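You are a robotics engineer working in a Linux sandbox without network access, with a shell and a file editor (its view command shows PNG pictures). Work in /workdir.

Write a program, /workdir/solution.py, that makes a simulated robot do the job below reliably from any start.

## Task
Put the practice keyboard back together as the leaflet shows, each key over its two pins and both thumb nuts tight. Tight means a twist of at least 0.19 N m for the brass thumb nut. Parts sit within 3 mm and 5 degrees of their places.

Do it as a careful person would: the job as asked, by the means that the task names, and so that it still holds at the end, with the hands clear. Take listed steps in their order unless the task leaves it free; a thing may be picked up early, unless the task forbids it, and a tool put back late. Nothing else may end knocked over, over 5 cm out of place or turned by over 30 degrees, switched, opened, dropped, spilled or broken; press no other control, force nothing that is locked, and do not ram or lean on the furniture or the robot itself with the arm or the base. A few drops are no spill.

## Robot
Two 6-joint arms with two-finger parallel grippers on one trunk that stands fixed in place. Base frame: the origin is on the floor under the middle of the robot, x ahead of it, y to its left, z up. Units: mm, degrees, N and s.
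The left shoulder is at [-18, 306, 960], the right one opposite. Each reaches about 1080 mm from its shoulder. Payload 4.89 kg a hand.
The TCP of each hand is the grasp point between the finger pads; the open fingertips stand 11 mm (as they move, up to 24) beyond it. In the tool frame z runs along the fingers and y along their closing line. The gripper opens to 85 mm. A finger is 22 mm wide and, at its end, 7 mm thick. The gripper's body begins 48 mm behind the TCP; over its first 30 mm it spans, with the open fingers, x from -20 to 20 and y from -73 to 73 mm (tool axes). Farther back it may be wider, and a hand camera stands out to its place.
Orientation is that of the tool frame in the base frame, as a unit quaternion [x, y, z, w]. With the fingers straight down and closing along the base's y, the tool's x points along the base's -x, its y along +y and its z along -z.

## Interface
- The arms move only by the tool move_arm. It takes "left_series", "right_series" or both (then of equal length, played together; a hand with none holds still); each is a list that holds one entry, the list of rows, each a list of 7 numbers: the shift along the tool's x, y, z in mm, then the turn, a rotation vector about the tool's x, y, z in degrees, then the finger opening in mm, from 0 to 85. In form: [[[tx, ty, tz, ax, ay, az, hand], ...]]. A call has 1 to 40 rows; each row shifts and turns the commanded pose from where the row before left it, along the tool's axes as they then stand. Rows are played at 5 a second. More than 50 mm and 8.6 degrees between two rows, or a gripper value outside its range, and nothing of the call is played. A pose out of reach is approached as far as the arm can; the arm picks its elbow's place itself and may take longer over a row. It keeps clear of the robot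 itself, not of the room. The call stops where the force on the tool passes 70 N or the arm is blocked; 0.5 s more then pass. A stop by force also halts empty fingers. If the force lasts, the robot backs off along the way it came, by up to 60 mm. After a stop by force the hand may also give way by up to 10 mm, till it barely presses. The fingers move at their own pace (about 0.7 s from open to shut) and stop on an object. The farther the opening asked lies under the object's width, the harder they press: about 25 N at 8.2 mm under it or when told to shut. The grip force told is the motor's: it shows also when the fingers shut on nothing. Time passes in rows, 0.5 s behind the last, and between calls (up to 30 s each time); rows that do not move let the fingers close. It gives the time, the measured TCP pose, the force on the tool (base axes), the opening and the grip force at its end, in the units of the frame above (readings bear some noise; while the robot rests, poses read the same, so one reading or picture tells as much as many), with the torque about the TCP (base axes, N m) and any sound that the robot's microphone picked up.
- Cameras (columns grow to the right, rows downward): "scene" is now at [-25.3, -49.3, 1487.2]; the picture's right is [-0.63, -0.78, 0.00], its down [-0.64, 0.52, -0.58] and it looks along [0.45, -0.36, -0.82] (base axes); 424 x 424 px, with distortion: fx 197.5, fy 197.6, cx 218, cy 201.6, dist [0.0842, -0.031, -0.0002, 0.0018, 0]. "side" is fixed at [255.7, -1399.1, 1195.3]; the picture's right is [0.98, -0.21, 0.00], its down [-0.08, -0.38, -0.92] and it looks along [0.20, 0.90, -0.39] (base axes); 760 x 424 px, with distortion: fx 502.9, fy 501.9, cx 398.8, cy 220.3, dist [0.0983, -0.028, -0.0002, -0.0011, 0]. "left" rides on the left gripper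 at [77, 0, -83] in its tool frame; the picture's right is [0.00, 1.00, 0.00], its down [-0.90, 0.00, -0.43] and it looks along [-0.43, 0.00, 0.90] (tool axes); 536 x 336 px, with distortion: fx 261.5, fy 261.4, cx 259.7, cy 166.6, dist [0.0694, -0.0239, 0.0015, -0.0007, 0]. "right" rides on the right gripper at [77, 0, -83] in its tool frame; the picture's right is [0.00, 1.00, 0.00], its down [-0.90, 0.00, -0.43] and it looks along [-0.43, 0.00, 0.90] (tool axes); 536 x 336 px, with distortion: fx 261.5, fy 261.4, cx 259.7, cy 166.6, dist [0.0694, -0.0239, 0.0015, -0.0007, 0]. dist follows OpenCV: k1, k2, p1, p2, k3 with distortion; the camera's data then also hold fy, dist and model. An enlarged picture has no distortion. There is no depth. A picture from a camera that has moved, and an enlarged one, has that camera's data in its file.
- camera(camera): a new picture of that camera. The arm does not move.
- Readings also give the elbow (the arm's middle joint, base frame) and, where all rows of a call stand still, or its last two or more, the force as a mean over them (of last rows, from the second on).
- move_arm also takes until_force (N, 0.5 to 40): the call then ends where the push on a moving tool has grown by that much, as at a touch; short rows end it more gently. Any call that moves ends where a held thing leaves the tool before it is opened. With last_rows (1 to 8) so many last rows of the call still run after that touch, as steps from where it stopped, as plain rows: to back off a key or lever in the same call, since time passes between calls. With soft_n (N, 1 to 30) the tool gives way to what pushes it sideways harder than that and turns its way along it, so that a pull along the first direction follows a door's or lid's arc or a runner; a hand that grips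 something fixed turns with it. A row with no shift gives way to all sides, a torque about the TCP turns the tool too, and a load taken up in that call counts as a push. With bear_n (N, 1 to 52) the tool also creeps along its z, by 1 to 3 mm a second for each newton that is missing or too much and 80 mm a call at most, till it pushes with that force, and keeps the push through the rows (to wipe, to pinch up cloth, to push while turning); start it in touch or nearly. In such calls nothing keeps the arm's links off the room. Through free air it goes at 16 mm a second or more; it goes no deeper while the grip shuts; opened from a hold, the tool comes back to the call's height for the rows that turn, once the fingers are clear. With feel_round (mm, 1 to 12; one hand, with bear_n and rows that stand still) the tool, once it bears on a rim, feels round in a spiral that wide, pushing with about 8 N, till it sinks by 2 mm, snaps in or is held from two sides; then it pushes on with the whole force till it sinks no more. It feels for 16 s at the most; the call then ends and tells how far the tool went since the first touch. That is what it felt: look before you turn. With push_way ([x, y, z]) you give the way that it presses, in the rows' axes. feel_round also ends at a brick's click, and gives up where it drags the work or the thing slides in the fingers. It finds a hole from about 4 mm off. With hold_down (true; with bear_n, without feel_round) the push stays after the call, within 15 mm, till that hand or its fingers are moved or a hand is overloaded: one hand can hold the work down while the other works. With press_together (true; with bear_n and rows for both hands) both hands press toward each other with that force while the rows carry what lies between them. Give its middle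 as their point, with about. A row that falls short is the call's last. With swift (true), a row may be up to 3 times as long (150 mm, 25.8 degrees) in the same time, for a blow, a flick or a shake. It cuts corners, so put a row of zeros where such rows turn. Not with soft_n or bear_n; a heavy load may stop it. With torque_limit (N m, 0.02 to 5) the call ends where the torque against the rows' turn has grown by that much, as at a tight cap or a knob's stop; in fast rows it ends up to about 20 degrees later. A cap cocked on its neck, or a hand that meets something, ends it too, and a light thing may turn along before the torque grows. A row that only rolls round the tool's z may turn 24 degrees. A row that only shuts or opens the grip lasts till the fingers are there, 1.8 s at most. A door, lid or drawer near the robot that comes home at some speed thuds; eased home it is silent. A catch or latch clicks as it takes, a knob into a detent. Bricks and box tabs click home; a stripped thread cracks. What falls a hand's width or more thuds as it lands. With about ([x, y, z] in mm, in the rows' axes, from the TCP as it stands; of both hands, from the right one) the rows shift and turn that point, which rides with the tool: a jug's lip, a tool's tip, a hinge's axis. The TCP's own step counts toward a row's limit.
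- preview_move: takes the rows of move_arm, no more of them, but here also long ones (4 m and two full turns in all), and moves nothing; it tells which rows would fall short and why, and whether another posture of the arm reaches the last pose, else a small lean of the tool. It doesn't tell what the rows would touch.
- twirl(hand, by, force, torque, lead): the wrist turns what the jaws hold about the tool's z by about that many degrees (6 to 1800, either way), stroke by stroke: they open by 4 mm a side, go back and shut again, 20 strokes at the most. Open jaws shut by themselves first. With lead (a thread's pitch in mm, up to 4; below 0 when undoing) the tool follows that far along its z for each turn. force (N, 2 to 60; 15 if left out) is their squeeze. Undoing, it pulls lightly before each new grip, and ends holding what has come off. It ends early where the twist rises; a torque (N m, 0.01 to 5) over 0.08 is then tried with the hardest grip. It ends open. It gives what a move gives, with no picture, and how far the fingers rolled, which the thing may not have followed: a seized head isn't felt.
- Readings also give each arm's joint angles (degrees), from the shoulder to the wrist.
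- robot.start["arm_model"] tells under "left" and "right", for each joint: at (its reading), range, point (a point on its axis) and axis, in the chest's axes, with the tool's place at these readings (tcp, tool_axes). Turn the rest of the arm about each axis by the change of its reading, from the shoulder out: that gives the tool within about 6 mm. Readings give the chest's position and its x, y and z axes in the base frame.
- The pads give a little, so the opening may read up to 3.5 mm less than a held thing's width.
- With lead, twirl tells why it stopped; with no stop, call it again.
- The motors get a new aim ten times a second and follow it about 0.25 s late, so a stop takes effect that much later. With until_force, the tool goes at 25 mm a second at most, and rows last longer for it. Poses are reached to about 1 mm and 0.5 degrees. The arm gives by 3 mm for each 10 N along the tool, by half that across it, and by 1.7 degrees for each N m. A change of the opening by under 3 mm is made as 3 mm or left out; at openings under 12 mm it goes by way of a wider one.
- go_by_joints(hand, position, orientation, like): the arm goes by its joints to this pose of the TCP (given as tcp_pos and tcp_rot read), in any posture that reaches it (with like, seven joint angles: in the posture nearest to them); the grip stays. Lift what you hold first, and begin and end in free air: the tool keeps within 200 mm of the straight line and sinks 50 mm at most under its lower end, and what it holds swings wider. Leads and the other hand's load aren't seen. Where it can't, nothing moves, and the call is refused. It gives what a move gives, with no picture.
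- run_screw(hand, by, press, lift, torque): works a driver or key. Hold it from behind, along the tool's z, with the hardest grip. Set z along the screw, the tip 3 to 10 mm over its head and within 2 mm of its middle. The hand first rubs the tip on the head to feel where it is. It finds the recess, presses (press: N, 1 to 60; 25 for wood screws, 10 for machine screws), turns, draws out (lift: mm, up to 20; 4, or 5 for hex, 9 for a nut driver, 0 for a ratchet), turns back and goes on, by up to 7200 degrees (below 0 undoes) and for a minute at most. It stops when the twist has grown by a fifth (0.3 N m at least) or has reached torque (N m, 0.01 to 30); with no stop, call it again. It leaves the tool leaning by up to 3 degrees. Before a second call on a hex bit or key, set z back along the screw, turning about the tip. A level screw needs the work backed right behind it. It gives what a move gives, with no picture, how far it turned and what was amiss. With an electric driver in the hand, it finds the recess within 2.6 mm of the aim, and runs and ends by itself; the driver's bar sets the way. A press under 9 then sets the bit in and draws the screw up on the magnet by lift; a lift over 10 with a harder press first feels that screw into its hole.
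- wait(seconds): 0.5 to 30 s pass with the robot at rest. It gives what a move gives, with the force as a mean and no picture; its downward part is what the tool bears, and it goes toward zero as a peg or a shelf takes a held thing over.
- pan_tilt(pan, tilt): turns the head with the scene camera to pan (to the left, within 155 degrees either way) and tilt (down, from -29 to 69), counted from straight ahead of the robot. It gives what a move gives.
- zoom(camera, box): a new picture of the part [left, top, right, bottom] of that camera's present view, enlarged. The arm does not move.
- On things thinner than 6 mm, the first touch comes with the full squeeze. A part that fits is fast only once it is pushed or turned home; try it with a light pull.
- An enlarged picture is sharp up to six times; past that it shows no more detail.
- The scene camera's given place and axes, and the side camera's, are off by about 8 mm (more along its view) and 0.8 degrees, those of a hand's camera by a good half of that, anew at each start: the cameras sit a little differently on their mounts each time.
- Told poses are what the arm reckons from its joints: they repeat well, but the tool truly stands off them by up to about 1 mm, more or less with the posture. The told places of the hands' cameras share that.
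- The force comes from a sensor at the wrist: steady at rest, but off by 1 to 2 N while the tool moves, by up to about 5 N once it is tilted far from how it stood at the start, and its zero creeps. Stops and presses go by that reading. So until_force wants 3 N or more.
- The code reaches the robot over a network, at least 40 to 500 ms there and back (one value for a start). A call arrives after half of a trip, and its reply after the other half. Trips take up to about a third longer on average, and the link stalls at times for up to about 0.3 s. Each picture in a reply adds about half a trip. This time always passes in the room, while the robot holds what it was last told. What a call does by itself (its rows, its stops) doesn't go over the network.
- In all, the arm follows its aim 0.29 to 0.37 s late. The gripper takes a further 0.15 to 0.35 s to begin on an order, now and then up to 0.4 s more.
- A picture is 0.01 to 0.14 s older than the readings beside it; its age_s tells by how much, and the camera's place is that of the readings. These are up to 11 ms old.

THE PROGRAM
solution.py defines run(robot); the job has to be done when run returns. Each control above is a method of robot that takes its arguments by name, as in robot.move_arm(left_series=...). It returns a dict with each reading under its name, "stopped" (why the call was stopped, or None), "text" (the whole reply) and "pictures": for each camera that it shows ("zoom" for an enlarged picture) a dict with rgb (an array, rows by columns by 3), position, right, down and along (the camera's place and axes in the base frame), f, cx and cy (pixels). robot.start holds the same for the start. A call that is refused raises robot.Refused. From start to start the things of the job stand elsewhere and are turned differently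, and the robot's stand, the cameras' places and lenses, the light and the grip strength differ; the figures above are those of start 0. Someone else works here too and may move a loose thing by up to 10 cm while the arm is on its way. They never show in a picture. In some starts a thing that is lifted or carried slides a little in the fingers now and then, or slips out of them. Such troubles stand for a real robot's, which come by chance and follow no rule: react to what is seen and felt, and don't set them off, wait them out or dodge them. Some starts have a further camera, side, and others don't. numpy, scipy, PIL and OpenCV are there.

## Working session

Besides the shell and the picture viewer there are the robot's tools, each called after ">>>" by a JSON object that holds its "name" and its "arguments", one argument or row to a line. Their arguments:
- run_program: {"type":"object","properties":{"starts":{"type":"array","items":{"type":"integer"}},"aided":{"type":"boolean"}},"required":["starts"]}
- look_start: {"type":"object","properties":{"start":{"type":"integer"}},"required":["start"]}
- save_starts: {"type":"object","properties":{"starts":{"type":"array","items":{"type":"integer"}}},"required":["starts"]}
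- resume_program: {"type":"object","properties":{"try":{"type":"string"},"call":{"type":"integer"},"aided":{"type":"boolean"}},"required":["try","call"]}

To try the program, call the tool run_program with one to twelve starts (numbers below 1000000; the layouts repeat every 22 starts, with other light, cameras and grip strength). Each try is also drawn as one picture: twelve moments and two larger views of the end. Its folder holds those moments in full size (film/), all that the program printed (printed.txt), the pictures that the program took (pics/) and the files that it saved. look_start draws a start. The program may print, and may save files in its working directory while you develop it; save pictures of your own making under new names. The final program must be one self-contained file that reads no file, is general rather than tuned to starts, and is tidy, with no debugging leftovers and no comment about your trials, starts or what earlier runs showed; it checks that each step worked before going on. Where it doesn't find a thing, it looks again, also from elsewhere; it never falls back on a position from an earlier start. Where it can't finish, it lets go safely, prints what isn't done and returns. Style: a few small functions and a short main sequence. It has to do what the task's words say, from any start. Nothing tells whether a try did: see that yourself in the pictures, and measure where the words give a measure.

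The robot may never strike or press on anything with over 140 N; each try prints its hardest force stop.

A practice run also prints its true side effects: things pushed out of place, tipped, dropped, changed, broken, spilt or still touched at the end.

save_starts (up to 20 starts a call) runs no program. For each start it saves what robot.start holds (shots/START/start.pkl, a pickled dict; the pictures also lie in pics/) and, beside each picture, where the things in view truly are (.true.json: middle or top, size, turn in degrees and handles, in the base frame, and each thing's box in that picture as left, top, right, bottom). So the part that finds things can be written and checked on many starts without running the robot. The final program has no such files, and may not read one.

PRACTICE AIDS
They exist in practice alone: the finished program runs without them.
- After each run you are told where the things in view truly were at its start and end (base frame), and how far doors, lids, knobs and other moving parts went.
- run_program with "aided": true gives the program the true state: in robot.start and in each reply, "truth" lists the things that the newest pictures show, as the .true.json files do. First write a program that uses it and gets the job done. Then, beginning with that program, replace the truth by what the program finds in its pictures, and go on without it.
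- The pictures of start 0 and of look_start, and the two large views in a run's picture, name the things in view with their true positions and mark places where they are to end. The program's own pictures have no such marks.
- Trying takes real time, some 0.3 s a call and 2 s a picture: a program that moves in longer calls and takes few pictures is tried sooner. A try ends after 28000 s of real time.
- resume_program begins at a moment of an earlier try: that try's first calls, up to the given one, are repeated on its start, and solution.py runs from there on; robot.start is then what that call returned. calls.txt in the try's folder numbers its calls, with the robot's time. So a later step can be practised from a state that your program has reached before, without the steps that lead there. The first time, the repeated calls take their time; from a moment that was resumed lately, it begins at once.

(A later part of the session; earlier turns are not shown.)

```bash
cd /workdir && cat src/d_mat.py src/e_fit.py src/f_find.py
```

```text
MAT_HEIGHT = 759.0


def blueness(rgb):
    return (rgb[..., 2] - rgb[..., 0]) / (rgb[..., 2] + rgb[..., 0] + 20)


def ground_grid(pose, half_x, half_y, step):
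    x, y = np.meshgrid(np.arange(-half_x, half_x + step, step), np.arange(-half_y, half_y + step, step))
    return apply(pose, np.stack([x, y, 0 * x], -1))


def spot_mat(view):
    """The mat is the rectangle that is blue inside and has wood round it. Its y points away from the robot."""
    eye, gaze = view.pose[:3, 3], view.pose[:3, 2]
    middle = eye + gaze * (MAT_HEIGHT - eye[2]) / gaze[2]
    best = (-np.inf, None)
    for yaw in np.arange(-180, 0, 2.0) + heading(middle):
        grid = ground_grid(shift(*middle) @ turn(z=yaw), 900, 650, 10)
        rgb = view.colours(view.project(grid))
        blue = blueness(rgb)
        vote = ((blue > -0.08) & (blue < 0.3) & (rgb.min(2) > 40)) - 1.0 * (blue < -0.15)
        sums = [cv2.boxFilter(vote, -1, tuple(int(side / 10) + rim for side in MAT.size[:2]), normalize=False)
                for rim in (-10, 0, 10)]
        score = (sums[1] - 0.7 * sums[0]) - (sums[2] - sums[1])
        score[norm(grid - middle, axis=2) > 350] = -np.inf
        if score.max() > best[0]:
            best = (score.max(), shift(*grid.reshape(-1, 3)[score.argmax()]) @ turn(z=yaw))
    return best[1]


# ---------------------------------------------------------------- fitting shapes to pictures

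def in_sight(thing, points, view, others):
    """Which of a thing's own points the view shows."""
    eye, world = view.pose[:3, 3], apply(thing.pose, points)
    seen = view.shows(world) & ~blocked(points, apply(inv(thing.pose), eye), thing.shape.boxes, -0.1)
    for other in others:
        if seen.any() and norm(other.middle - thing.middle) < (max(other.shape.size) + max(thing.shape.size)) * 0.6:
            back = inv(other.pose)
            seen[seen] = ~blocked(apply(back, world[seen]), apply(back, eye), other.shape.boxes, 0.5)
    return seen


def edge_profiles(thing, view, others, reach):
    """For each edge sample in sight: the contrast along a line across it, that line's step in mm,
    a pixel's size there, and how the sample moves along the line as the thing moves about its middle."""
    edges, eye = thing.shape.edges, apply(inv(thing.pose), view.pose[:3, 3])
    facing = np.einsum('nkj,nj->nk', edges[:, 2:], unit(eye - edges[:, 0]))
    edges = edges[(facing.max(1) > 0) & (abs(facing.min(1) - 0.06) > 0.06)]
    edges = edges[in_sight(thing, edges[:, 0], view, others)]
    if not len(edges):
        return None
    points, ray = edges[:, 0], edges[:, 0] - eye
    across = unit(np.cross(edges[:, 1], ray))
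    pixels, ahead, aside = (view.project(apply(thing.pose, points + d)) for d in (0, edges[:, 1], across))
    along = unit(ahead - pixels)
    normal = along[:, ::-1] * [1, -1]
    per_mm = ((aside - pixels) * normal).sum(1)
    step = np.maximum(reach / 24, 0.4 / abs(per_mm))
    line = pixels[:, None] + np.arange(-24, 25)[:, None] * (normal * (step * per_mm)[:, None])[:, None]
    rgb = view.colours(line[:, None] + np.array([-1.3, 0, 1.3])[:, None, None] * along[:, None, None]).mean(1)
    slope = norm(ndimage.gaussian_filter1d(np.sqrt(rgb + 15), 1.3, axis=1, order=1), axis=2)
    contrast = slope / np.minimum(step * abs(per_mm), 1.0)[:, None]
    lever = np.radians(np.cross(points - thing.shape.middle, across))
    return contrast, step, 1 / abs(per_mm), np.hstack([across, lever])


def edge_peaks(contrast, step):
    """The places (mm) and weights (0 to 1) of the clearest edges on each line."""
    left, mid, right = contrast[:, :-2], contrast[:, 1:-1], contrast[:, 2:]
    height = mid * ((mid > left) & (mid >= right))
    best = np.argsort(-height, axis=1)[:, :5]
    left, mid, right, height = (np.take_along_axis(a, best, 1) for a in (left, mid, right, height))
    places = best - 23 + 0.5 * (left - right) / np.minimum(left - 2 * mid + right, -1e-6)
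    return places.clip(-24, 24) * step[:, None], height ** 2 / (height ** 2 + 0.4 ** 2)


def coarse_step(places, weights, pixel, motion, slack):
    """The move within the slack that lays most samples on edges, by a narrowing random search."""
    draw, moves = np.random.default_rng(0), np.zeros((1, 6))
    squares = np.float32(np.arange(-60, 61) / 3 - places.T.copy()[..., None]) ** 2
    for blur, spread in ((2.0, 0.6), (1.5, 0.3), (1.0, 0.15), (0.7, 0.07)):
        width = np.float32(np.maximum(blur, 0.7 * pixel))[:, None]
        gain = np.exp((np.float32(np.log(weights.T + 1e-6))[..., None] - squares * (0.5 / width ** 2)).max(0))
        tries = moves[draw.integers(len(moves), size=700)] + draw.normal(size=(700, 6)) * slack * spread
        tries = np.vstack([moves, tries])
        index = (np.float32(motion) @ np.float32(3 * tries.T) + 60.5).clip(0, 120).astype(np.int32)
        score = gain.take(index + 121 * np.arange(len(gain))[:, None]).mean(0) - 0.01 * ((tries / slack) ** 2).sum(1)
        moves = tries[np.argsort(-score)[:25]]
    return moves[0]


def fine_step(places, weights, pixel, motion, slack, gone):
    """The least-squares move onto the nearest edges, and the share of samples that then lie on one."""
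    move = np.zeros(6)
    for blur in (1.0, 0.7, 0.5, 0.35, 0.25, 0.25):
        width = np.maximum(blur, 0.6 * pixel)
        share = weights * np.exp(-0.5 * ((places - (motion @ move)[:, None]) / width[:, None]) ** 2)
        share /= share.sum(1, keepdims=True) + 0.15
        trust = share / (0.5 + pixel[:, None]) ** 2 * 4
        move = np.linalg.solve(motion.T * trust.sum(1) @ motion + np.diag(slack ** -2.0),
                               motion.T @ (trust * places).sum(1) - gone * slack ** -2.0)
    miss = (places - (motion @ move)[:, None]) / np.maximum(0.5, 0.8 * pixel)[:, None]
    return move, (weights * np.exp(-0.5 * miss ** 2)).max(1).sum() / (len(miss) + 5)


def fit(thing, views, slack, others=(), searches=1):
    """Moves a copy of the thing onto its edges in the views, by about the slack (mm and degrees, in
    its own axes). Gives the share of its edges that were found, and the copy."""
    slack, centre = np.array(slack, float), shift(*thing.shape.middle)
    fitted, support = Thing(thing.shape, thing.pose), 0.0
    for coarse in [True] * searches + [False] * 2:
        reach = min(20.0, 2.2 * slack[:3].max()) if coarse else 2.5
        found = [p for p in (edge_profiles(fitted, view, others, reach) for view in views) if p]
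        if not found:
            return 0.0, fitted
        contrast, step, pixel, motion = (np.concatenate(column) for column in zip(*found))
        places, weights = edge_peaks(contrast, step)
        if coarse:
            move = coarse_step(places, weights, pixel, motion, slack)
        else:
            gone = to_six(inv(thing.pose @ centre) @ fitted.pose @ centre)
            move, support = fine_step(places, weights, pixel, motion, slack, gone)
        fitted.pose = fitted.pose @ centre @ from_six(move) @ inv(centre)
    return support, fitted


def best(scored):
    return max(scored, key=lambda pair: pair[0], default=(0.0, None))


def solve_mount(mount, frame, views):
    """Corrects a camera's mount in place so that its views agree on the frame's pose.
    Gives that pose and how many of the views agree."""
    fits = [best(fit(Thing(FRAME, frame @ shift(x, y)), [view], (9, 9, 6, 1, 1, 2), searches=2)
                 for x in (-14, 0, 14) for y in (-14, 0, 14)) for view in views]
    pixels = [(view, view.project(seen.corners)) for view, (support, seen) in zip(views, fits) if support > 0.55]
    level = shift(*frame[:3, 3]) @ turn(z=heading(frame[:3, 0]))

    def misses(x):
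        mount[:] = from_six(x[:6])
        points = apply(level @ from_six(x[6:]), FRAME.corners)
        rows = [(view.project(points) - seen).ravel() * 300 / view.f for view, seen in pixels]
        return np.concatenate([x[:3] / 5, x[3:6] / 0.5, x[9:11] / 0.5] + rows)

    solution = least_squares(misses, np.zeros(12), loss='soft_l1', f_scale=0.5).x
    return level @ from_six(solution[6:]), (misses(solution)[8:].reshape(-1, 48).std(1) < 0.8).sum()


# ---------------------------------------------------------------- finding things

HUES = {'red': 0, 'orange': 32, 'yellow': 56, 'green': 130, 'teal': 180, 'blue': 228, 'purple': 290}
ROLLS = (0, 90, -90, 180)


def has_colour(rgb, colour):
    """Tells the kit's colours in a picture that is balanced on the mat."""
    red, yellow = (np.log((rgb[..., k] + 5) / (rgb[..., k + 1] + 5)) for k in (0, 1))
    light = rgb.max(-1)
    return {'white': (light > 130) & (abs(red) < 0.11) & (abs(yellow) < 0.2),
            'black': (light < 60) & (abs(red) < 0.2) & (yellow > -0.12) | (light < 25),
            'brown': (red > 0.22) & (red < 1.0) & (red > yellow - 0.03),
            'green': (red < -0.3) & (yellow > 0.15),
            'brass': (yellow > 0.7) & (yellow > 3 * red) & (light > 50),
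            'red': (red > 0.7) & (yellow < 0.35)}[colour]


def colour_votes(views, grid, colour):
    """For each point of the grid, the share of the views in which it has that colour."""
    votes, count = np.zeros((2, *grid.shape[:2]), np.float32)
    for view in views:
        shown = view.shows(grid.reshape(-1, 3)).reshape(votes.shape)
        rgb = view.colours(view.project(grid))
        mat = rgb[shown & (blueness(rgb) > 0.01) & (rgb.min(2) > 40) & (rgb.max(2) < 220)]
        if len(mat) > 300:
            balanced = rgb / np.percentile(mat, 60, axis=0) * (100, 125, 150)
            balanced[rgb.min(2) > 215] = 255
            votes += shown & has_colour(balanced, colour)
            count += shown
    return votes / np.maximum(count, 1)


def patches(votes, grid, width, length, apart=0.7):
    """Level poses of the rectangles of that size that the votes fill best."""
    step = norm(grid[0, 1] - grid[0, 0])
    x, y = np.meshgrid(*[np.arange(-int(length * 0.65 / step) - 4, int(length * 0.65 / step) + 5) * step] * 2)
    yaws, scores = np.arange(0, 180, 4.0), []
    for c, s in zip(np.cos(np.radians(yaws)), np.sin(np.radians(yaws))):
        out = np.maximum(abs(c * x + s * y) - width / 2, abs(c * y - s * x) - length / 2)
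        inside, rim = out < 0, (out > 2) & (out < 10)
        scores.append(cv2.filter2D(votes, -1, inside / inside.sum() - 0.7 * rim / rim.sum()))
    fill, yaws = np.max(scores, 0), yaws[np.argmax(scores, 0)] + heading(grid[0, 1] - grid[0, 0])
    while fill.max() > 0.12:
        at = np.unravel_index(fill.argmax(), fill.shape)
        pose = shift(*grid[at]) @ turn(z=yaws[at])
        yield pose
        fill[(abs(apply(inv(pose), grid)[..., :2]) < (width / 2 + 5, length * apart)).all(2)] = 0


def marks_match(thing, views, others):
    """From -1 to 1: whether the holes and dots that should be in sight are there."""
    total, count = 0.0, 0.5
    for view, (point, beside, face, colour) in itertools.product(views, thing.shape.marks):
        pair = np.array([point, beside], float)
        facing = unit(apply(inv(thing.pose), view.pose[:3, 3]) - point)[2] * face
        if facing > 0.25 and in_sight(thing, pair, view, others).all():
            spot, plain = view.colours(view.project(apply(thing.pose, pair))) + 10
            r, g, b = spot / plain
            tint = np.array([r - (g + b) / 2, 0.866 * (g - b)])
            if colour == 'hole':
                match = np.clip((0.8 - g) * 5, -1, 1) * min(1.0, plain.max() / 80)
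            else:
                off = (heading(tint) - HUES[colour] + 180) % 360 - 180
                match = 2 * np.exp(-(off / 22) ** 2) * min(1.0, norm(tint) / 0.1) - 1
            total, count = total + match * facing, count + facing
    return total / count


def nearest_views(views, point):
    return sorted((view for view in views if view.shows(point[None])), key=lambda v: norm(v.pose[:3, 3] - point))[:4]


def rated(guess, views, slack, others):
    """A fit with a score by its edges and marks, of about 1 for a clear match."""
    support, thing = fit(guess, views, slack, others, searches=2)
    return support + 0.3 * marks_match(thing, views, others) - 0.04 * (thing.pose[2, 2] < 0.5), thing


def perch(patch, length, others):
    """How far a long part on that patch of ground is lifted and tilted by the things under it."""
    points = np.array([(0, y, z) for y in np.linspace(-0.4, 0.4, 41) * length for z in range(0, 80, 2)])
    solid = np.min([other.distance(apply(patch, points)) for other in others], 0) < 0
    _, y, z = points[solid | (points[:, 2] == 0)].T
    return min((((z - np.tan(np.radians(tilt)) * y).max(), tilt) for tilt in sorted(range(-42, 43, 3), key=abs)),
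               key=lambda rest: rest[0])


def readings(patch, shapes, rolls, views, mat, others):
    """Each of the shapes fitted to a patch in each way that it may lie."""
    found, views = [], nearest_views(views, patch[:3, 3])
    beyond = (abs(apply(inv(mat), patch[:3, 3])[:2]) - MAT.size[:2] / 2).max()
    patch = at_height(patch, mat[2, 3] - np.interp(beyond, (-5, 15), (0, MAT.size[2] - 2)))
    lift, tilt = perch(patch, shapes[0].size[1], others)
    slack = np.array([7, 9, 7, 7, 10, 3] if lift else [7, 9, 4, 3, 10, 2.5] if beyond > -20 else [6, 8, 1.5, 0.5, 1.5, 2.5])
    for shape, roll, yaw in itertools.product(shapes, rolls, (0, 180)):
        if not (yaw and shape in (STRIP, RAIL, NUT) or roll == 180 and shape in (RAIL, NUT)):
            middle = patch @ shift(z=lift + shape.size[0 if roll % 180 else 2] / 2) @ turn(x=tilt)
            guess = Thing(shape, middle @ turn(z=yaw) @ turn(y=roll) @ shift(*-shape.middle))
            found.append(rated(guess, views, slack[[2, 1, 0, 5, 4, 3]] if roll % 180 else slack, others))
    return found


def discover(shapes, views, mat, known, leaflet):
    """Finds as many of the wanted parts as the views show, apart from the known things: first the clear,
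    upright ones, then those that lie otherwise, and last those that lie on top of something."""
    found = []
    for colour, length in sorted({(shape.colour, shape.size[1]) for shape in shapes}, reverse=True):
        alike = [shape for shape in shapes if (shape.colour, shape.size[1]) == (colour, length)]
        width, _, height = alike[0].size
        grids = {lift: ground_grid(mat @ shift(0, 50, lift + height / 2 - 2), 500, 265, 2.5) for lift in (0, 22, 48)}
        votes_at = functools.cache(lambda lift: colour_votes(views, grids[lift], colour))
        for lift, rolls, enough, apart in ((0, ROLLS[:1], 0.85, 0.7), (0, ROLLS, 0.65, 0.7), (0, ROLLS, 0.45, 0.25),
                                           (22, ROLLS, 0.45, 0.5), (48, ROLLS, 0.45, 0.5)):
            if not alike:
                break
            grid, votes = grids[lift], votes_at(lift)
            for thing in known + found:
                votes[votes > 0] *= thing.distance(grid[votes > 0]) > 4
            spots = (spot for spot in patches(votes, grid, width, length, apart) if leaflet.distance(spot[None, :3, 3]) > 12)
            scored = [pair for patch in itertools.islice(spots, len(alike) + 3)
                      for pair in readings(patch, list(dict.fromkeys(alike)), rolls, views, mat, known + found)]
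            for score, thing in sorted(scored, key=lambda pair: -pair[0]):
                thing.score = score
                if score > enough and thing.shape in alike and not any(map(thing.overlaps, known + found + [leaflet])):
                    found.append(thing)
                    alike.remove(thing.shape)
    return found


def spot_frame(views, mat):
    """Finds the key frame by the wider of its red felts."""
    grid = ground_grid(mat @ shift(z=29), 500, 260, 2.5)
    spots = itertools.islice(patches(colour_votes(views, grid, 'red'), grid, 58, 188), 1)
    return best(fit(Thing(FRAME, at_height(patch, mat[2, 3] + 3) @ turn(z=yaw) @ shift(y=37)),
                    nearest_views(views, patch[:3, 3]), (8, 8, 6, 1, 1, 2), searches=2)
                for patch in spots for yaw in (90, -90))
```

```bash
cd /workdir && cat src/g_plan.py; cat tools/lib.py tools/sub.py tools/crop.py; ls runs runs/021 tools
```

```text
# ---------------------------------------------------------------- planning

BACK_OFF = 130.0


class Bench:
    """The arms, the poses of the mat and the key frame, and the parts. Seated ones are given in the frame's axes."""

    def __init__(self, robot):
        self.robot, self.arms = robot, [Arm(robot, 'right'), Arm(robot, 'left')]
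        self.mat, self.frame, self.loose, self.seated, self.built = None, None, [], [], FRAME
        self.survey_columns = itertools.cycle((5, 6, 7, 8))

    def add_seated(self, part):
        self.seated.append(part)
        self.built = joined([Thing(FRAME, shift())] + self.seated)

    def other(self, arm):
        return self.arms[arm is self.arms[0]]

    def seeing(self):
        return [arm for arm in self.arms if arm.calibrated]

    def furniture(self):
        """The mat, the table with what stands at its back, and the leaflet that leans behind the mat."""
        return [Thing(MAT, self.mat), Thing(TABLE, self.mat), Thing(LEAFLET, self.mat @ shift(0, 205, -9) @ turn(x=-30))]

    def keyboard(self):
        return [Thing(self.built, self.frame), Thing(PINS, self.frame)]

    def things(self, but=None):
        return [thing for thing in self.keyboard() + self.loose if thing is not but]


@functools.cache
def hand_shape(opening):
    return Shape('hand', None, hand_boxes(opening), spacing=8)


def has_room(arm, pose, opening, obstacles, margin):
    """Whether the arm reaches the pose with its hand and wrist clear of the obstacles."""
    if not arm.reaches(pose):
        return False
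    hand, wrist = Thing(hand_shape(round(opening)), pose), arm.posture(pose)[3]
    return all(thing.distance(wrist).min() > 68 and (thing.distance(pose[None, :3, 3]) > 220 or hand.gap(thing) > margin)
               for thing in obstacles)


class Grip:
    """A way to hold a part: the tool's pose in the part's axes, the width between the fingers, and the part's
    pose in the tool's axes. Fingers that close askew swivel the part into line with them."""

    def __init__(self, spot, way, width, skew=0):
        tool = way @ shift(z=-tip_reach(width))
        self.pose, self.width, self.held = spot @ turn(z=skew) @ tool, width, inv(spot @ tool)
        self.span = (width + 22 * abs(np.sin(np.radians(skew)))) / np.cos(np.radians(skew))


def roll_of(pose):
    """How far round its length from its top the side lies that a part turns up."""
    return max(ROLLS, key=lambda roll: (pose @ turn(y=roll))[2, 2])


def top_grips(shape, pitches=(0,), roll=0, skews=(0,)):
    """Grips from above, with their costs: best is a deep, upright one near the middle, with an end in view."""
    depths = [depth for depth in (9, 7, 5.5) if depth < shape.size[2] - 2]
    for box in shape.boxes if shape in KEYS else shape.boxes[-1:]:
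        box = np.r_[box[:4], 0, shape.size[2]] if roll else box
        width, height = (box[1::2] - box[::2])[[2, 0] if roll % 180 else [0, 2]]
        places = [y for y in range(-100, 101, 10) if box[2] + 12 <= y <= box[3] - 8 or y == 0 == box[2] + box[3]]
        for y, depth, flip, pitch, skew in itertools.product(places, depths, (0, 180), pitches, skews):
            unseen = max(0.0, abs(shape.middle[1] + shape.size[1] / 2 * (1 if flip else -1) - y) - 76)
            cost = abs(y - shape.middle[1]) / 10 + unseen / 3 + (abs(pitch) + abs(skew)) / 5 - depth * 0.7 + (not flip)
            toe = 8 * np.sign(pitch) * bool(skew)
            lift = height / 2 - depth + (8 - abs(toe)) * abs(np.sin(np.radians(pitch)))
            spot = shift(box[:2].mean(), y, box[4:].mean()) @ turn(y=roll) @ shift(z=lift)
            grip = Grip(spot, turn(z=flip + 90) @ DOWN @ turn(y=pitch) @ shift(toe), width, skew)
            grip.about = (y, depth, flip, pitch, roll, skew)
            yield cost, grip


def end_grip(shape, end, flip):
    """A grip on one end (1 or -1) of a part, with the fingers in line with it."""
    box = max(shape.boxes, key=lambda box: (box[2:4] * end).max())
    spot = shift(box[:2].mean(), end * ((box[2:4] * end).max() - 20), box[4:].mean())
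    return Grip(spot, turn(x=90 * end) @ turn(z=90 + flip), box[1] - box[0])


def cheapest_first(options):
    return [option[1:] for option in sorted(options, key=lambda option: option[0])]


def twins(thing):
    """The poses in which a part fills the same room."""
    return [thing.pose @ turn(z=yaw) for yaw in TWINS.get(thing.shape, (0,))]


def way_in(arm, thing, grip, play, obstacles, margin):
    """The twin pose of the thing at which the hand can come down to the grip with that much play, if any."""
    for pose in sorted(twins(thing), key=lambda twin: abs(arm.posture(twin @ grip.pose)[2])):
        tool = pose @ grip.pose
        if arm.reaches(shift(z=100) @ tool) and has_room(arm, tool, grip.span + play, obstacles, margin):
            return pose
    return None


def plan_transfer(bench, thing, seat):
    """An arm and a grip that suit a part both where it lies and at its seat, the play of the open
    fingers, and how far over the seat they have to let go."""
    around = bench.furniture() + bench.things(but=thing)
    pitches, drops = ((0,), (2.5,)) if thing.shape is NUT else ((0, -10, 10, -20, 20), (0.5, 1.5, 3.5, 5, 6.5))
    options = [(cost + drop * 0.4 + (14 - play) / 2 + norm(thing.middle - arm.base) / 200, arm, grip, play, drop)
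               for cost, grip in top_grips(thing.shape, pitches) for arm in bench.seeing()
               for play in (14, 7) for drop in drops]
    at_part = functools.cache(lambda arm, grip, play: way_in(arm, thing, grip, play, around, 1.5) is not None)
    at_seat = functools.cache(lambda arm, grip, drop: way_in(
        arm, Thing(thing.shape, bench.frame @ shift(z=drop) @ seat), grip, 4, around, 0.6) is not None)
    return next(((arm, grip, play, drop) for arm, grip, play, drop in cheapest_first(options)
                 if at_part(arm, grip, play) and at_seat(arm, grip, drop)), None)


def swivels_freely(bench, thing, grip, around):
    """Whether a part lies on the mat and stays clear of the rest while that grip turns it."""
    swivel = to_six(grip.held @ grip.pose)
    swept = [Thing(thing.shape, thing.pose @ grip.pose @ from_six(swivel * t) @ inv(grip.pose)) for t in (0.3, 0.6, 1)]
    on_mat = (abs(apply(inv(bench.mat), thing.middle)[:2]) < MAT.size[:2] / 2).all()
    return on_mat and all(part.gap(other) > 2 for part in swept for other in around[2:])


def plan_lift(bench, thing):
    """An arm, a grip and the play of the open fingers for just lifting a part, however far off it lies."""
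    around = bench.furniture() + bench.things(but=thing)
    for skews in ((0,), (-15, 15, -25, 25, -35, 35, -45, 45, -55, 55)):
        options = [(cost + abs(grip.pose[1, 3]) / 3 + (14 - play) / 2 + norm(thing.middle - arm.base) / 200, arm, grip, play)
                   for cost, grip in top_grips(thing.shape, (-45, -38, -30, -15, 0, 15, 30, 38, 45), roll_of(thing.pose), skews)
                   for arm in bench.seeing() for play in (14, 7) if grip.span + play <= WIDE_OPEN]
        for arm, grip, play in cheapest_first(options):
            if way_in(arm, thing, grip, play, around, 1.5) is not None and (
                    skews == (0,) or swivels_freely(bench, thing, grip, around)):
                return arm, grip, play
    return None


def plan_drag(bench, thing):
    """An arm, and the poses from and to which its shut fingertips draw a part that is too far off to grip."""
    arm, box = min(bench.seeing(), key=lambda arm: norm(thing.middle - arm.base)), thing.shape.boxes[-1]
    around = bench.furniture() + bench.things(but=thing)
    spots = apply(thing.pose, [(box[:2].mean(), y, thing.shape.middle[2]) for y in np.linspace(box[2] + 3, box[3] - 3, 15)[1:-1]])
    outward = heading(thing.middle - arm.base)
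    for spot, pitch, yaw, flip, way in cheapest_first(
            (norm(spot - arm.base) + pitch + abs(yaw) / 5 + abs(way) / 3 + 10 * (not flip), spot, pitch, yaw, flip, way)
            for spot in spots for pitch in (30, 38, 45, 50) for yaw in range(-30, 31, 10) for flip in (0, 180)
            for way in (0, -30, 30)):
        start = (shift(*spot[:2], thing.corners[:, 2].max()) @ turn(z=outward + yaw) @ turn(y=-pitch) @ DOWN
                 @ shift(-11, 0, -tip_reach(0)) @ turn(z=flip))
        end = shift(*apply(turn(z=outward + way), (-60, 0, 0))) @ start
        if all(has_room(arm, pose, 0, around, 3) for pose in (start, end, shift(z=80) @ end)):
            return arm, start, end
    return None


def plan_put_down(bench, arm, roll):
    """The held part as it would lie, rolled that far, on a free place of the mat within the arm's easy reach."""
    shape, around = arm.held.shape, bench.furniture() + bench.things()
    spots = ground_grid(bench.mat, 420, 160, 20).reshape(-1, 3)
    spots = spots[np.min([thing.distance(spots) for thing in around[2:]], 0) > 20]
    costs = norm(spots - arm.aim[:3, 3], axis=1) + 8 * np.maximum(abs(norm((spots - arm.base)[:, :2], axis=1) - 600), 210)
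    facing = heading((arm.aim @ arm.held.pose)[:3, 1]) - 90
    for spot, yaw, room in cheapest_first((cost + abs(yaw) - 20 * room, spot, yaw, room) for cost, spot in zip(costs, spots)
                                          for yaw in range(-180, 180, 15) for room in (30, 17, 6)):
        part = Thing(shape, shift(*spot) @ turn(z=facing + yaw) @ turn(y=-roll) @ shift(*-shape.middle))
        part.pose = shift(z=spot[2] - part.corners[:, 2].min()) @ part.pose
        tool = part.pose @ inv(arm.held.pose)
        if ((abs(apply(inv(bench.mat), part.corners)[:, :2]) < MAT.size[:2] / 2 - 5).all()
                and arm.reaches(shift(z=100) @ tool) and all(part.gap(other) > room for other in around[2:])
                and has_room(arm, tool, arm.width + 10, around, 0.5)):
            return part
    raise Trouble(f'there is no free place for the {shape.name}')


def plan_turn_over(bench, arm, roll):
    """Where over the mat the other arm can take the held part by an end and roll it upright, for this arm to take
    it back from above: the part's pose before and after, and the two grips."""
    helper, shape, around = bench.other(arm), arm.held.shape, bench.furniture() + bench.things()
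    options = [(abs(norm(spot - helper.base) - 850) + abs(yaw) * 2 + height - slope * 3, spot + height * UP, yaw, slope)
               for spot in ground_grid(bench.mat, 360, 120, 60).reshape(-1, 3)
               for height in (130, 180) for yaw in (0, -20, 20) for slope in (30, 15, 0)]
    regrips = [grip for grip, in cheapest_first(top_grips(shape))[:12]]
    for (spot, yaw, slope), end, flip in itertools.product(cheapest_first(options), (1, -1), (0, 180)):
        hold = end_grip(shape, end, flip)
        after = (shift(*spot) @ turn(z=heading(helper.base - spot) - 90 * end + yaw) @ turn(x=slope * end)
                 @ shift(*-shape.middle))
        before = after @ shift(*hold.pose[:3, 3]) @ turn(y=-roll) @ shift(*-hold.pose[:3, 3])
        hands = [Thing(hand_shape(40), part @ hold.pose) for part in (before, after)]
        if (all(has_room(helper, hand.pose @ shift(z=-back), 40, around, 20) for hand in hands for back in (0, BACK_OFF))
                and has_room(arm, before @ inv(arm.held.pose), 50, around + hands[:1], 12)):
            for regrip in regrips:
                if has_room(arm, after @ regrip.pose, 50, around + hands[1:], 12):
                    return before, after, hold, regrip
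    raise Trouble(f'the {shape.name} cannot be turned upright')


import pickle,glob,sys,time,os
from PIL import Image
for f in sorted(glob.glob('/workdir/src/[a-w]_*.py')): exec(compile(open(f).read(),f,'exec'))
np.set_printoptions(precision=2,suppress=True,linewidth=190)
def asview(d,mounts=None):
    v=View.__new__(View);v.__dict__.update(d);v.rgb=v.rgb.astype(np.float32)
    if mounts: v.mount=mounts[d['arm']]
    return v
def survey(i):
    d=pickle.load(open(glob.glob(f'/workdir/runs/00[89]_start{i}/survey.pkl')[0],'rb'))
    d['mounts']={'left':np.eye(4),'right':np.eye(4)}
    if os.path.exists(f'/workdir/cal/{i}.pkl'): d.update(pickle.load(open(f'/workdir/cal/{i}.pkl','rb')))
    d['views']=[asview(v,d['mounts']) for v in d['views']];return d
def topview(views,T,hx,hy,res):
    G=ground_grid(T,hx,hy,res);P=G.reshape(-1,3);best=np.full(len(P),1e9);out=np.zeros((len(P),3),np.uint8)
    for v in views:
        c=norm(P-v.pose[:3,3],axis=1);ok=c<best;ok[ok]=v.shows(P[ok]);out[ok]=v.colours(v.project(G)).reshape(-1,3)[ok];best[ok]=c[ok]
    return out.reshape(G.shape)[::-1].copy()
def grid(ims,cols,f):
    ims=list(ims)+[ims[0]*0]*(-len(ims)%cols)
    Image.fromarray(np.vstack([np.hstack(ims[r:r+cols]) for r in range(0,len(ims),cols)]).astype(np.uint8)).save(f)
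def closeups(name):
    m=pickle.load(open('/workdir/cal/0.pkl','rb'))['mounts']['right'];out=[]
    for f in sorted(glob.glob(f'/workdir/runs/006_start0/{name}_?.pkl')):
        v=View(pickle.load(open(f,'rb')));v.mount=m;out.append(v)
    return out
def overlay(v,things,sc=1,col=(0,255,0)):
    im=cv2.resize(v.rgb.astype(np.uint8),None,fx=sc,fy=sc,interpolation=cv2.INTER_CUBIC)
    for t in things:
        E=t.shape.edges;eye=apply(inv(t.pose),v.pose[:3,3])
        E=E[np.einsum('nkj,nj->nk',E[:,2:],unit(eye-E[:,0])).max(1)>.1];E=E[in_sight(t,E[:,0],v,())]
        for u in v.project(apply(t.pose,E[:,0])): cv2.circle(im,tuple(int(round(x)) for x in (u+.5)*sc-.5),1 if sc>=1 else 0,col,-1)
    return im
def pad(im,w=536,h=336):
    o=np.zeros((h,w,3),np.uint8);o[:min(h,im.shape[0]),:min(w,im.shape[1])]=im[:h,:w];return o
DEBUG=True
SH={s.name:s for s in KEYS+[BLACK,STRIP,CHEEK,RAIL,NUT,FRAME]}
class Fake:
    def __init__(s,st): s.start=st
def bench_of(i):
    d=survey(i);b=Bench(Fake(d['start']));b.mat=d['matfit'];f=pickle.load(open(f'/workdir/cal/found{i}.pkl','rb'))
    b.frame=f[0][1];b.loose=[Thing(SH[n],p) for n,p in f[1:]]
    for a in b.arms: a.calibrated=any(v.arm==a.name and v.tag=='survey' for v in d['views'])
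    return b
def LOG(*a,**k): print(*a)
def kept(run,n):
    d=pickle.load(open(glob.glob(f'/workdir/runs/{run}/k{int(n):03d}.pkl')[0],'rb'))
    d['views']=[asview(v) for v in d['views']];d['things']=[Thing(SH[n],p) for n,p in d['things']];return d
def bench_from(d):
    st=d['state'];s=dict(survey(0)['start']);s.update(st['start']);b=Bench(Fake(s))
    b.mat, b.frame, b.loose = st['mat'], st['frame'], [Thing(SH[n], p) for n, p in st['loose']]
    for k in range(st['seated']): b.add_seated(Thing(STEPS[k][0], st['built'][k] if 'built' in st else STEPS[k][1]))
    for a, e in zip(b.arms, st['arms']):
        a.__dict__.update(e); a.held = a.held and Thing(SH[a.held[0]], a.held[1]);a.pose=a.aim.copy()
    return b
def sub(f,a,b):
    f='/workdir/src/'+f+'.py';s=open(f).read();assert s.count(a)==1,(f,a,s.count(a));open(f,'w').write(s.replace(a,b))
def put(f,name,text):
    """replace a top-level def/class (or a method when name starts with spaces)"""
    import re
    f='/workdir/src/'+f+'.py';s=open(f).read();ind=len(name)-len(name.lstrip())
    i=s.index('\n'+name)+1;m=re.compile(r'\n\n+(?= {0,%d}\S)|\n*\Z'%ind if ind else r'\n\n\n(?=\S)|\n*\Z').search(s,i)
    open(f,'w').write(s[:i]+text.strip('\n')+s[m.start():])
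exec(open('tools/lib.py').read())
# crop.py RUN cols size gamma start:n[:view] ... : crops round the kept thing, with and without overlay if size<0
ims=[];S=abs(int(sys.argv[3]));g=float(sys.argv[4])
for a in sys.argv[5:]:
    run,n,*k=a.split(':');d=kept(sys.argv[1]+'_start'+run,n);v=d['views'][int(k[0]) if k else 0];t=d['things'][0];b=bench_from(d)
    p=v.project(t.corners).clip(0,v.size);c=(p.min(0)+p.max(0))/2;h=np.ptp(p,axis=0).max()*.56;sc=S/2/h
    M=np.array([[sc,0,-(c[0]-h)*sc],[0,sc,-(c[1]-h)*sc]])
    im=cv2.warpAffine((255*(v.rgb/255)**g).astype(np.uint8),M,(S,S),flags=cv2.INTER_CUBIC)
    if int(sys.argv[3])<0: ims.append(im.copy())
    E=t.shape.edges;eye=apply(inv(t.pose),v.pose[:3,3]);E=E[np.einsum('nkj,nj->nk',E[:,2:],unit(eye-E[:,0])).max(1)>.1];E=E[in_sight(t,E[:,0],v,b.keyboard())]
    for u in v.project(apply(t.pose,E[:,0])): cv2.circle(im,tuple(int(round(x)) for x in M@[*u,1]),1,(0,255,0),-1)
    cv2.putText(im,a,(5,20),0,.6,(255,0,0),2);ims.append(im)
grid(ims,int(sys.argv[2]),'view/m.png')
runs:
002_start1
004_start0
005_start0
006_start0
007_start0
008_start0
008_start1
008_start10
008_start2
008_start3
008_start4
008_start5
008_start6
008_start7
008_start8
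008_start9
009_start11
009_start12
009_start13
009_start14
009_start15
009_start16
009_start17
009_start18
009_start19
009_start20
009_start21
010_start0
011_start0
012_start0
013_start0
014_start5
014_start6
015_start5
016_start5
017_start5
018_start5
019_start0
019_start1
019_start12
019_start13
019_start14
019_start17
019_start2
019_start9
020_start9
021_start44
021_start45
021_start46
021_start47
021_start50
021_start53
021_start56
021_start57
021_start58
021_start61

tools:
base.py
build.py
crop.py
digest.py
e1.py
frame_fit.pkl
lay.py
lib.py
low.py
m_det.py
m_frame.py
m_frame2.py
m_grip.py
m_pins.py
meas.py
mont.py
seats.py
show.py
sub.py
survey.py
t1.py
t10.py
t11.py
t12.py
t13.py
t14.py
t15.py
t16.py
t17.py
t18.py
t19.py
t2.py
t20.py
t21.py
t22.py
t23.py
t24.py
t25.py
t26.py
t27.py
t28.py
t29.py
t3.py
t30.py
t31.py
t32.py
t33.py
t4.py
t5.py
t6.py
t7.py
t8.py
t9.py
x_collect.py
```

```bash
cd /workdir && mkdir -p bak/v4 && cp src/*.py bak/v4/ && cat tools/t26.py tools/seats.py tools/t33.py tools/low.py tools/digest.py tools/build.py; nproc; free -g | head -2; du -sh runs; df -h . | tail -1
```

```text
exec(open('tools/lib.py').read())
# replay frame tracking with the composite
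for s in sys.argv[1:]:
    parts=[Thing(FRAME,shift())];built=joined(parts);frame=None;f0=None;out=[]
    for f in sorted(glob.glob(f'runs/019_start{s}/k*.pkl')):
        n=int(f[-7:-4]);d=kept(f'019_start{s}',n);t=d['text'].split()
        if t[0] not in('held','seated'): continue
        if frame is None: f0=frame=d['state']['frame']
        k=d['state']['seated']
        if k>=len(STEPS): break
        if norm(d['things'][0].middle-frame[:3,3])>190: continue
        t0=time.time()
        sup,fr=fit(Thing(built,frame),d['views'],(3,3,.7,.15,.15,1),[Thing(PINS,frame)]+d['things'])
        dt=time.time()-t0
        false=max(fit(Thing(built,frame@shift(x,y)),d['views'],(3,3,.7,.15,.15,1),[Thing(PINS,frame)]+d['things'])[0] for x,y in((14,0),(-24,0),(40,0),(0,15),(20,-30)))
        if sup>.45: frame=fr.pose
        e=to_six(inv(f0)@fr.pose);eo=to_six(inv(f0)@d['state']['frame'])
        out.append((k,t[0][0],sup,false,*e[[0,1,2,5]],*eo[[0,1]],dt))
        if t[0]=='seated' and len(parts)==k+1:
            shape,seat,_=STEPS[k]
            su,seen=best(fit(Thing(shape,frame@shift(z=z)@seat),d['views'],(1,1,3,2,1,.5),[Thing(built,frame),Thing(PINS,frame)],2) for z in(0,6))
            parts.append(Thing(shape,inv(frame)@seen.pose));built=joined(parts)
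    print('start',s)
    for k in sorted({o[0] for o in out}):
        for w in 'hs':
            a=np.array([o[2:] for o in out if o[:2]==(k,w)])
            if len(a) and (k%3==0 or k>13): print(k,w,len(a),'sup %.2f false %.2f'%(a[:,0].min(),a[:,1].max()),a[:,2:6].mean(0),'sd',a[:,2:4].std(0),'old',a[:,6:8].mean(0),'%.2f'%a[:,8].max())
import sys,glob,re,numpy as np
np.set_printoptions(precision=2,suppress=True,linewidth=190)
R={}
for f in glob.glob(f'/workdir/runs/{sys.argv[1]}*/log.txt'):
    L=[l.split('] ',1)[-1] for l in open(f)]
    for a,b in zip(L,L[1:]):
        if a.startswith('seated') and 'STEP' in b:
            R.setdefault(int(b.split()[2])-1,[]).append([float(x) for x in re.findall(r'-?\d+\.\d*',a)][:7])
for k in sorted(R): a=np.array(R[k]);print(k,len(a),'min %.2f'%a[:,0].min(),a[:,1:].mean(0),a[:,1:].std(0))
__name__='x';exec(open('tools/t32.py').read())
for nm,off,tail in(('red',-4.7,13.1),('yellow',4.7,13.1),('green',-5.04,12.43),('blue',1.68,12.43)):
    D=samples('close',f' {nm} dot',1);D=[d for d in D if d['things'][0].shape.name.startswith(nm)]
    tune(lambda w,y0,y1,y2,a,b,h,dy,dr,hy:Shape('b','white',[(-w,w,y0,y1,0,h),(a,b,y1,y2,0,h)],[ring(0,dy,h,dr),slot(off,hy,h,5.5,6.4)]),
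         dict(w=11.25,y0=-78,y1=-32,y2=82,a=round(off-tail/2,2),b=round(off+tail/2,2),h=20,dy=-60,dr=7.75,hy=50),D)
tune(lambda w,y0,y1,h,hy,r:Shape('b','w',[(-w,w,y0,y1,0,h)],[ring(0,hy,h,r)]),dict(w=11,y0=-78,y1=82,h=34,hy=71.5,r=3.7),samples('close','cheek',2))
tune(lambda w,y1,h,hy,r:Shape('b','w',[(-w,w,-y1,y1,0,h)],[ring(0,y,h,r) for y in(-hy,hy)]),dict(w=11,y1=117,h=12,hy=106,r=3.7),samples('close','rail',2))
import sys,glob,re
for f in sorted(glob.glob(f'/workdir/runs/{sys.argv[1]}*/log.txt'),key=lambda f:int(re.findall(r'start(\d+)',f)[0])):
    out={};step=''
    for l in open(f):
        t=l.split('] ',1)[-1].split()
        if 'STEP' in t: step=t[2]
        if t and t[0]=='lowered':
            v=float(t[1]);out.setdefault(step,[]).append('ok' if v>0 else '%.0f'%(-v+max(float(t[3])+1.5,4)))
    print(f.split('/')[3],len(out),' '.join(f"<{k}>{','.join(v)}" for k,v in out.items() if v!=['ok']))
import sys,glob,re
# digest.py RUN: one line per start with the troubles by step
for f in sorted(glob.glob(f'/workdir/runs/{sys.argv[1]}*/log.txt'),key=lambda f:int(re.findall(r'start(\d+)',f)[0])):
    out=[];step='';L=open(f).read().splitlines()
    for l in L:
        t=l.split('] ',1)[-1]
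        if 'STEP' in t: step=' '.join(t.split()[2:4])
        elif 'TROUBLE' in t or 'heard' in t or ('!' in t[:5] and 'as was asked' not in t and 'torque asked' not in t) or t.startswith(('put down','felt')):
            t=re.sub(r"TROUBLE |the |; the commanded.*one|\[\]|array|dot key|stopped in row|move_arm",'',t).strip()
            if t.startswith('put down'): t='put'
            if t.startswith('!') and 'left tool' in t and 'heard' not in t: continue
            out.append((f'\n  <{step}> ' if step else '')+t[:95]);step=''
    print(f.split('/')[3],' | '.join(out),'\n  =>',[l for l in L if l.strip()][-1][:100])
import sys,glob,pickle,zlib,base64
# build.py [runs/X/kNNN.pkl] [key=value ...]  (values go into DEV)
res=None;opts=[a for a in sys.argv[1:] if '=' in a]
for a in sys.argv[1:]:
    if '=' not in a: res=base64.b64encode(zlib.compress(pickle.dumps(pickle.load(open(a,'rb'))['state']))).decode()
open('/workdir/solution.py','w').write(''.join(open(f).read() for f in sorted(glob.glob('/workdir/src/*.py')))+f'\nRESUME = {res!r}\nDEV.update({", ".join(opts)})\n')
2
               total        used        free      shared  buff/cache   available
Mem:               3           0           2           0           0           3
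4.3G	runs
/dev/vda        252G  5.8G   76G   8% /
```

```bash
cd /workdir && export OMP_NUM_THREADS=1; python tools/seats.py 021 | cut -c1-170; python tools/low.py 021 | cut -c1-200; ls runs/021_start44 | grep -v '^k' 
```

```text
0 10 min 0.69 [-0.13  0.    0.13 -0.    0.09  0.  ] [0.35 0.53 0.24 0.2  0.46 0.21]
1 10 min 0.74 [-0.08  0.28 -0.36 -0.2   0.68 -0.03] [0.51 0.74 0.41 0.14 0.46 0.19]
2 10 min 0.72 [-0.03  0.2  -0.3  -0.03  0.08  0.05] [0.41 0.35 0.31 0.11 0.44 0.22]
3 10 min 0.70 [ 0.1   0.06 -0.35 -0.05 -0.04  0.14] [0.3  0.4  0.28 0.11 0.18 0.24]
4 10 min 0.71 [ 0.57  0.43 -0.3  -0.11 -0.29 -0.3 ] [0.46 0.44 0.21 0.13 0.36 0.18]
5 10 min 0.74 [ 0.19  0.02 -0.23 -0.05 -0.23 -0.05] [0.28 0.46 0.24 0.21 0.28 0.26]
6 10 min 0.75 [ 0.14  0.23 -0.26 -0.12 -0.27  0.26] [0.41 0.49 0.29 0.15 0.26 0.3 ]
7 10 min 0.72 [ 0.43  0.48 -0.25 -0.2  -0.59  0.18] [0.48 0.46 0.39 0.15 0.48 0.27]
8 10 min 0.80 [ 0.49  0.15 -0.29 -0.06  0.1  -0.02] [0.54 0.3  0.29 0.09 0.35 0.23]
9 10 min 0.58 [ 0.44 -0.18 -0.83  0.09 -0.57 -0.02] [0.59 0.46 0.55 0.59 0.7  0.26]
10 9 min 0.57 [ 0.28 -0.18 -0.57 -0.09 -0.22  0.07] [0.67 0.56 0.94 0.71 1.05 0.31]
11 8 min 0.56 [-0.45  0.13 -0.83  0.09  0.98 -0.05] [0.35 0.36 0.44 0.5  0.44 0.18]
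12 8 min 0.59 [ 0.07 -0.26 -0.77  0.06  0.52  0.13] [0.42 0.59 0.71 0.26 0.59 0.11]
13 7 min 0.55 [-0.39  0.02 -0.6  -0.19  0.79  0.  ] [0.59 0.58 0.78 0.43 0.51 0.33]
14 7 min 0.76 [-0.04 -0.01 -0.42 -0.33 -0.24  0.09] [0.5  0.55 0.74 0.36 0.22 0.12]
15 7 min 0.75 [ 0.13 -0.29 -0.79 -0.12  0.3  -0.07] [0.69 0.42 0.38 0.42 0.59 0.23]
16 7 min 0.74 [-0.3  -0.16 -0.79  0.02 -0.04 -0.04] [0.39 0.51 0.46 0.15 0.52 0.15]
17 7 min 0.63 [ 0.17 -0.23 -0.46  1.44  0.18  0.  ] [0.29 0.41 0.63 0.92 0.43 0.  ]
18 6 min 0.64 [-0.03 -0.3  -0.55  1.4  -0.48  0.  ] [0.18 0.42 0.57 1.07 0.23 0.  ]
021_start44 19 <11>18,17,ok
021_start45 12 <9>18,ok <11>ok,26,29,ok,ok,ok,23,ok,ok,27,26,25,29,28,7,ok,ok,ok
021_start46 19 <11>21,23,ok <12>23,ok <13>22,22,ok <16>8,19,26,26,27,ok
021_start47 11 <10>ok,ok,29,32,32,32,31,32,31,32,32,32,32,31,32,32,32,32,32,32,32,31,31,32,32,32,32,31,32,32,32,32,32,31,31,32,32,32,32,32,32,32,32,32,32,32,32,32,32,32,31,30,31
021_start50 19 <16>25,ok
021_start53 19 <12>21,21,ok <13>22,21,ok <15>7,ok <17>7
021_start56 19 <9>ok,ok <11>20,20,20,24,21,21,21,21,ok <12>23,21,23,24,23,6,ok <14>58,35,34,45,57,ok
021_start57 19 <11>21,ok <17>8
021_start58 19 <7>20,ok <14>7,ok <16>ok,ok <17>ok,ok,7,7,7,ok,9,ok
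021_start61 13 
calls.txt
film
film.png
log.txt
pics
printed.txt
solution.py
```

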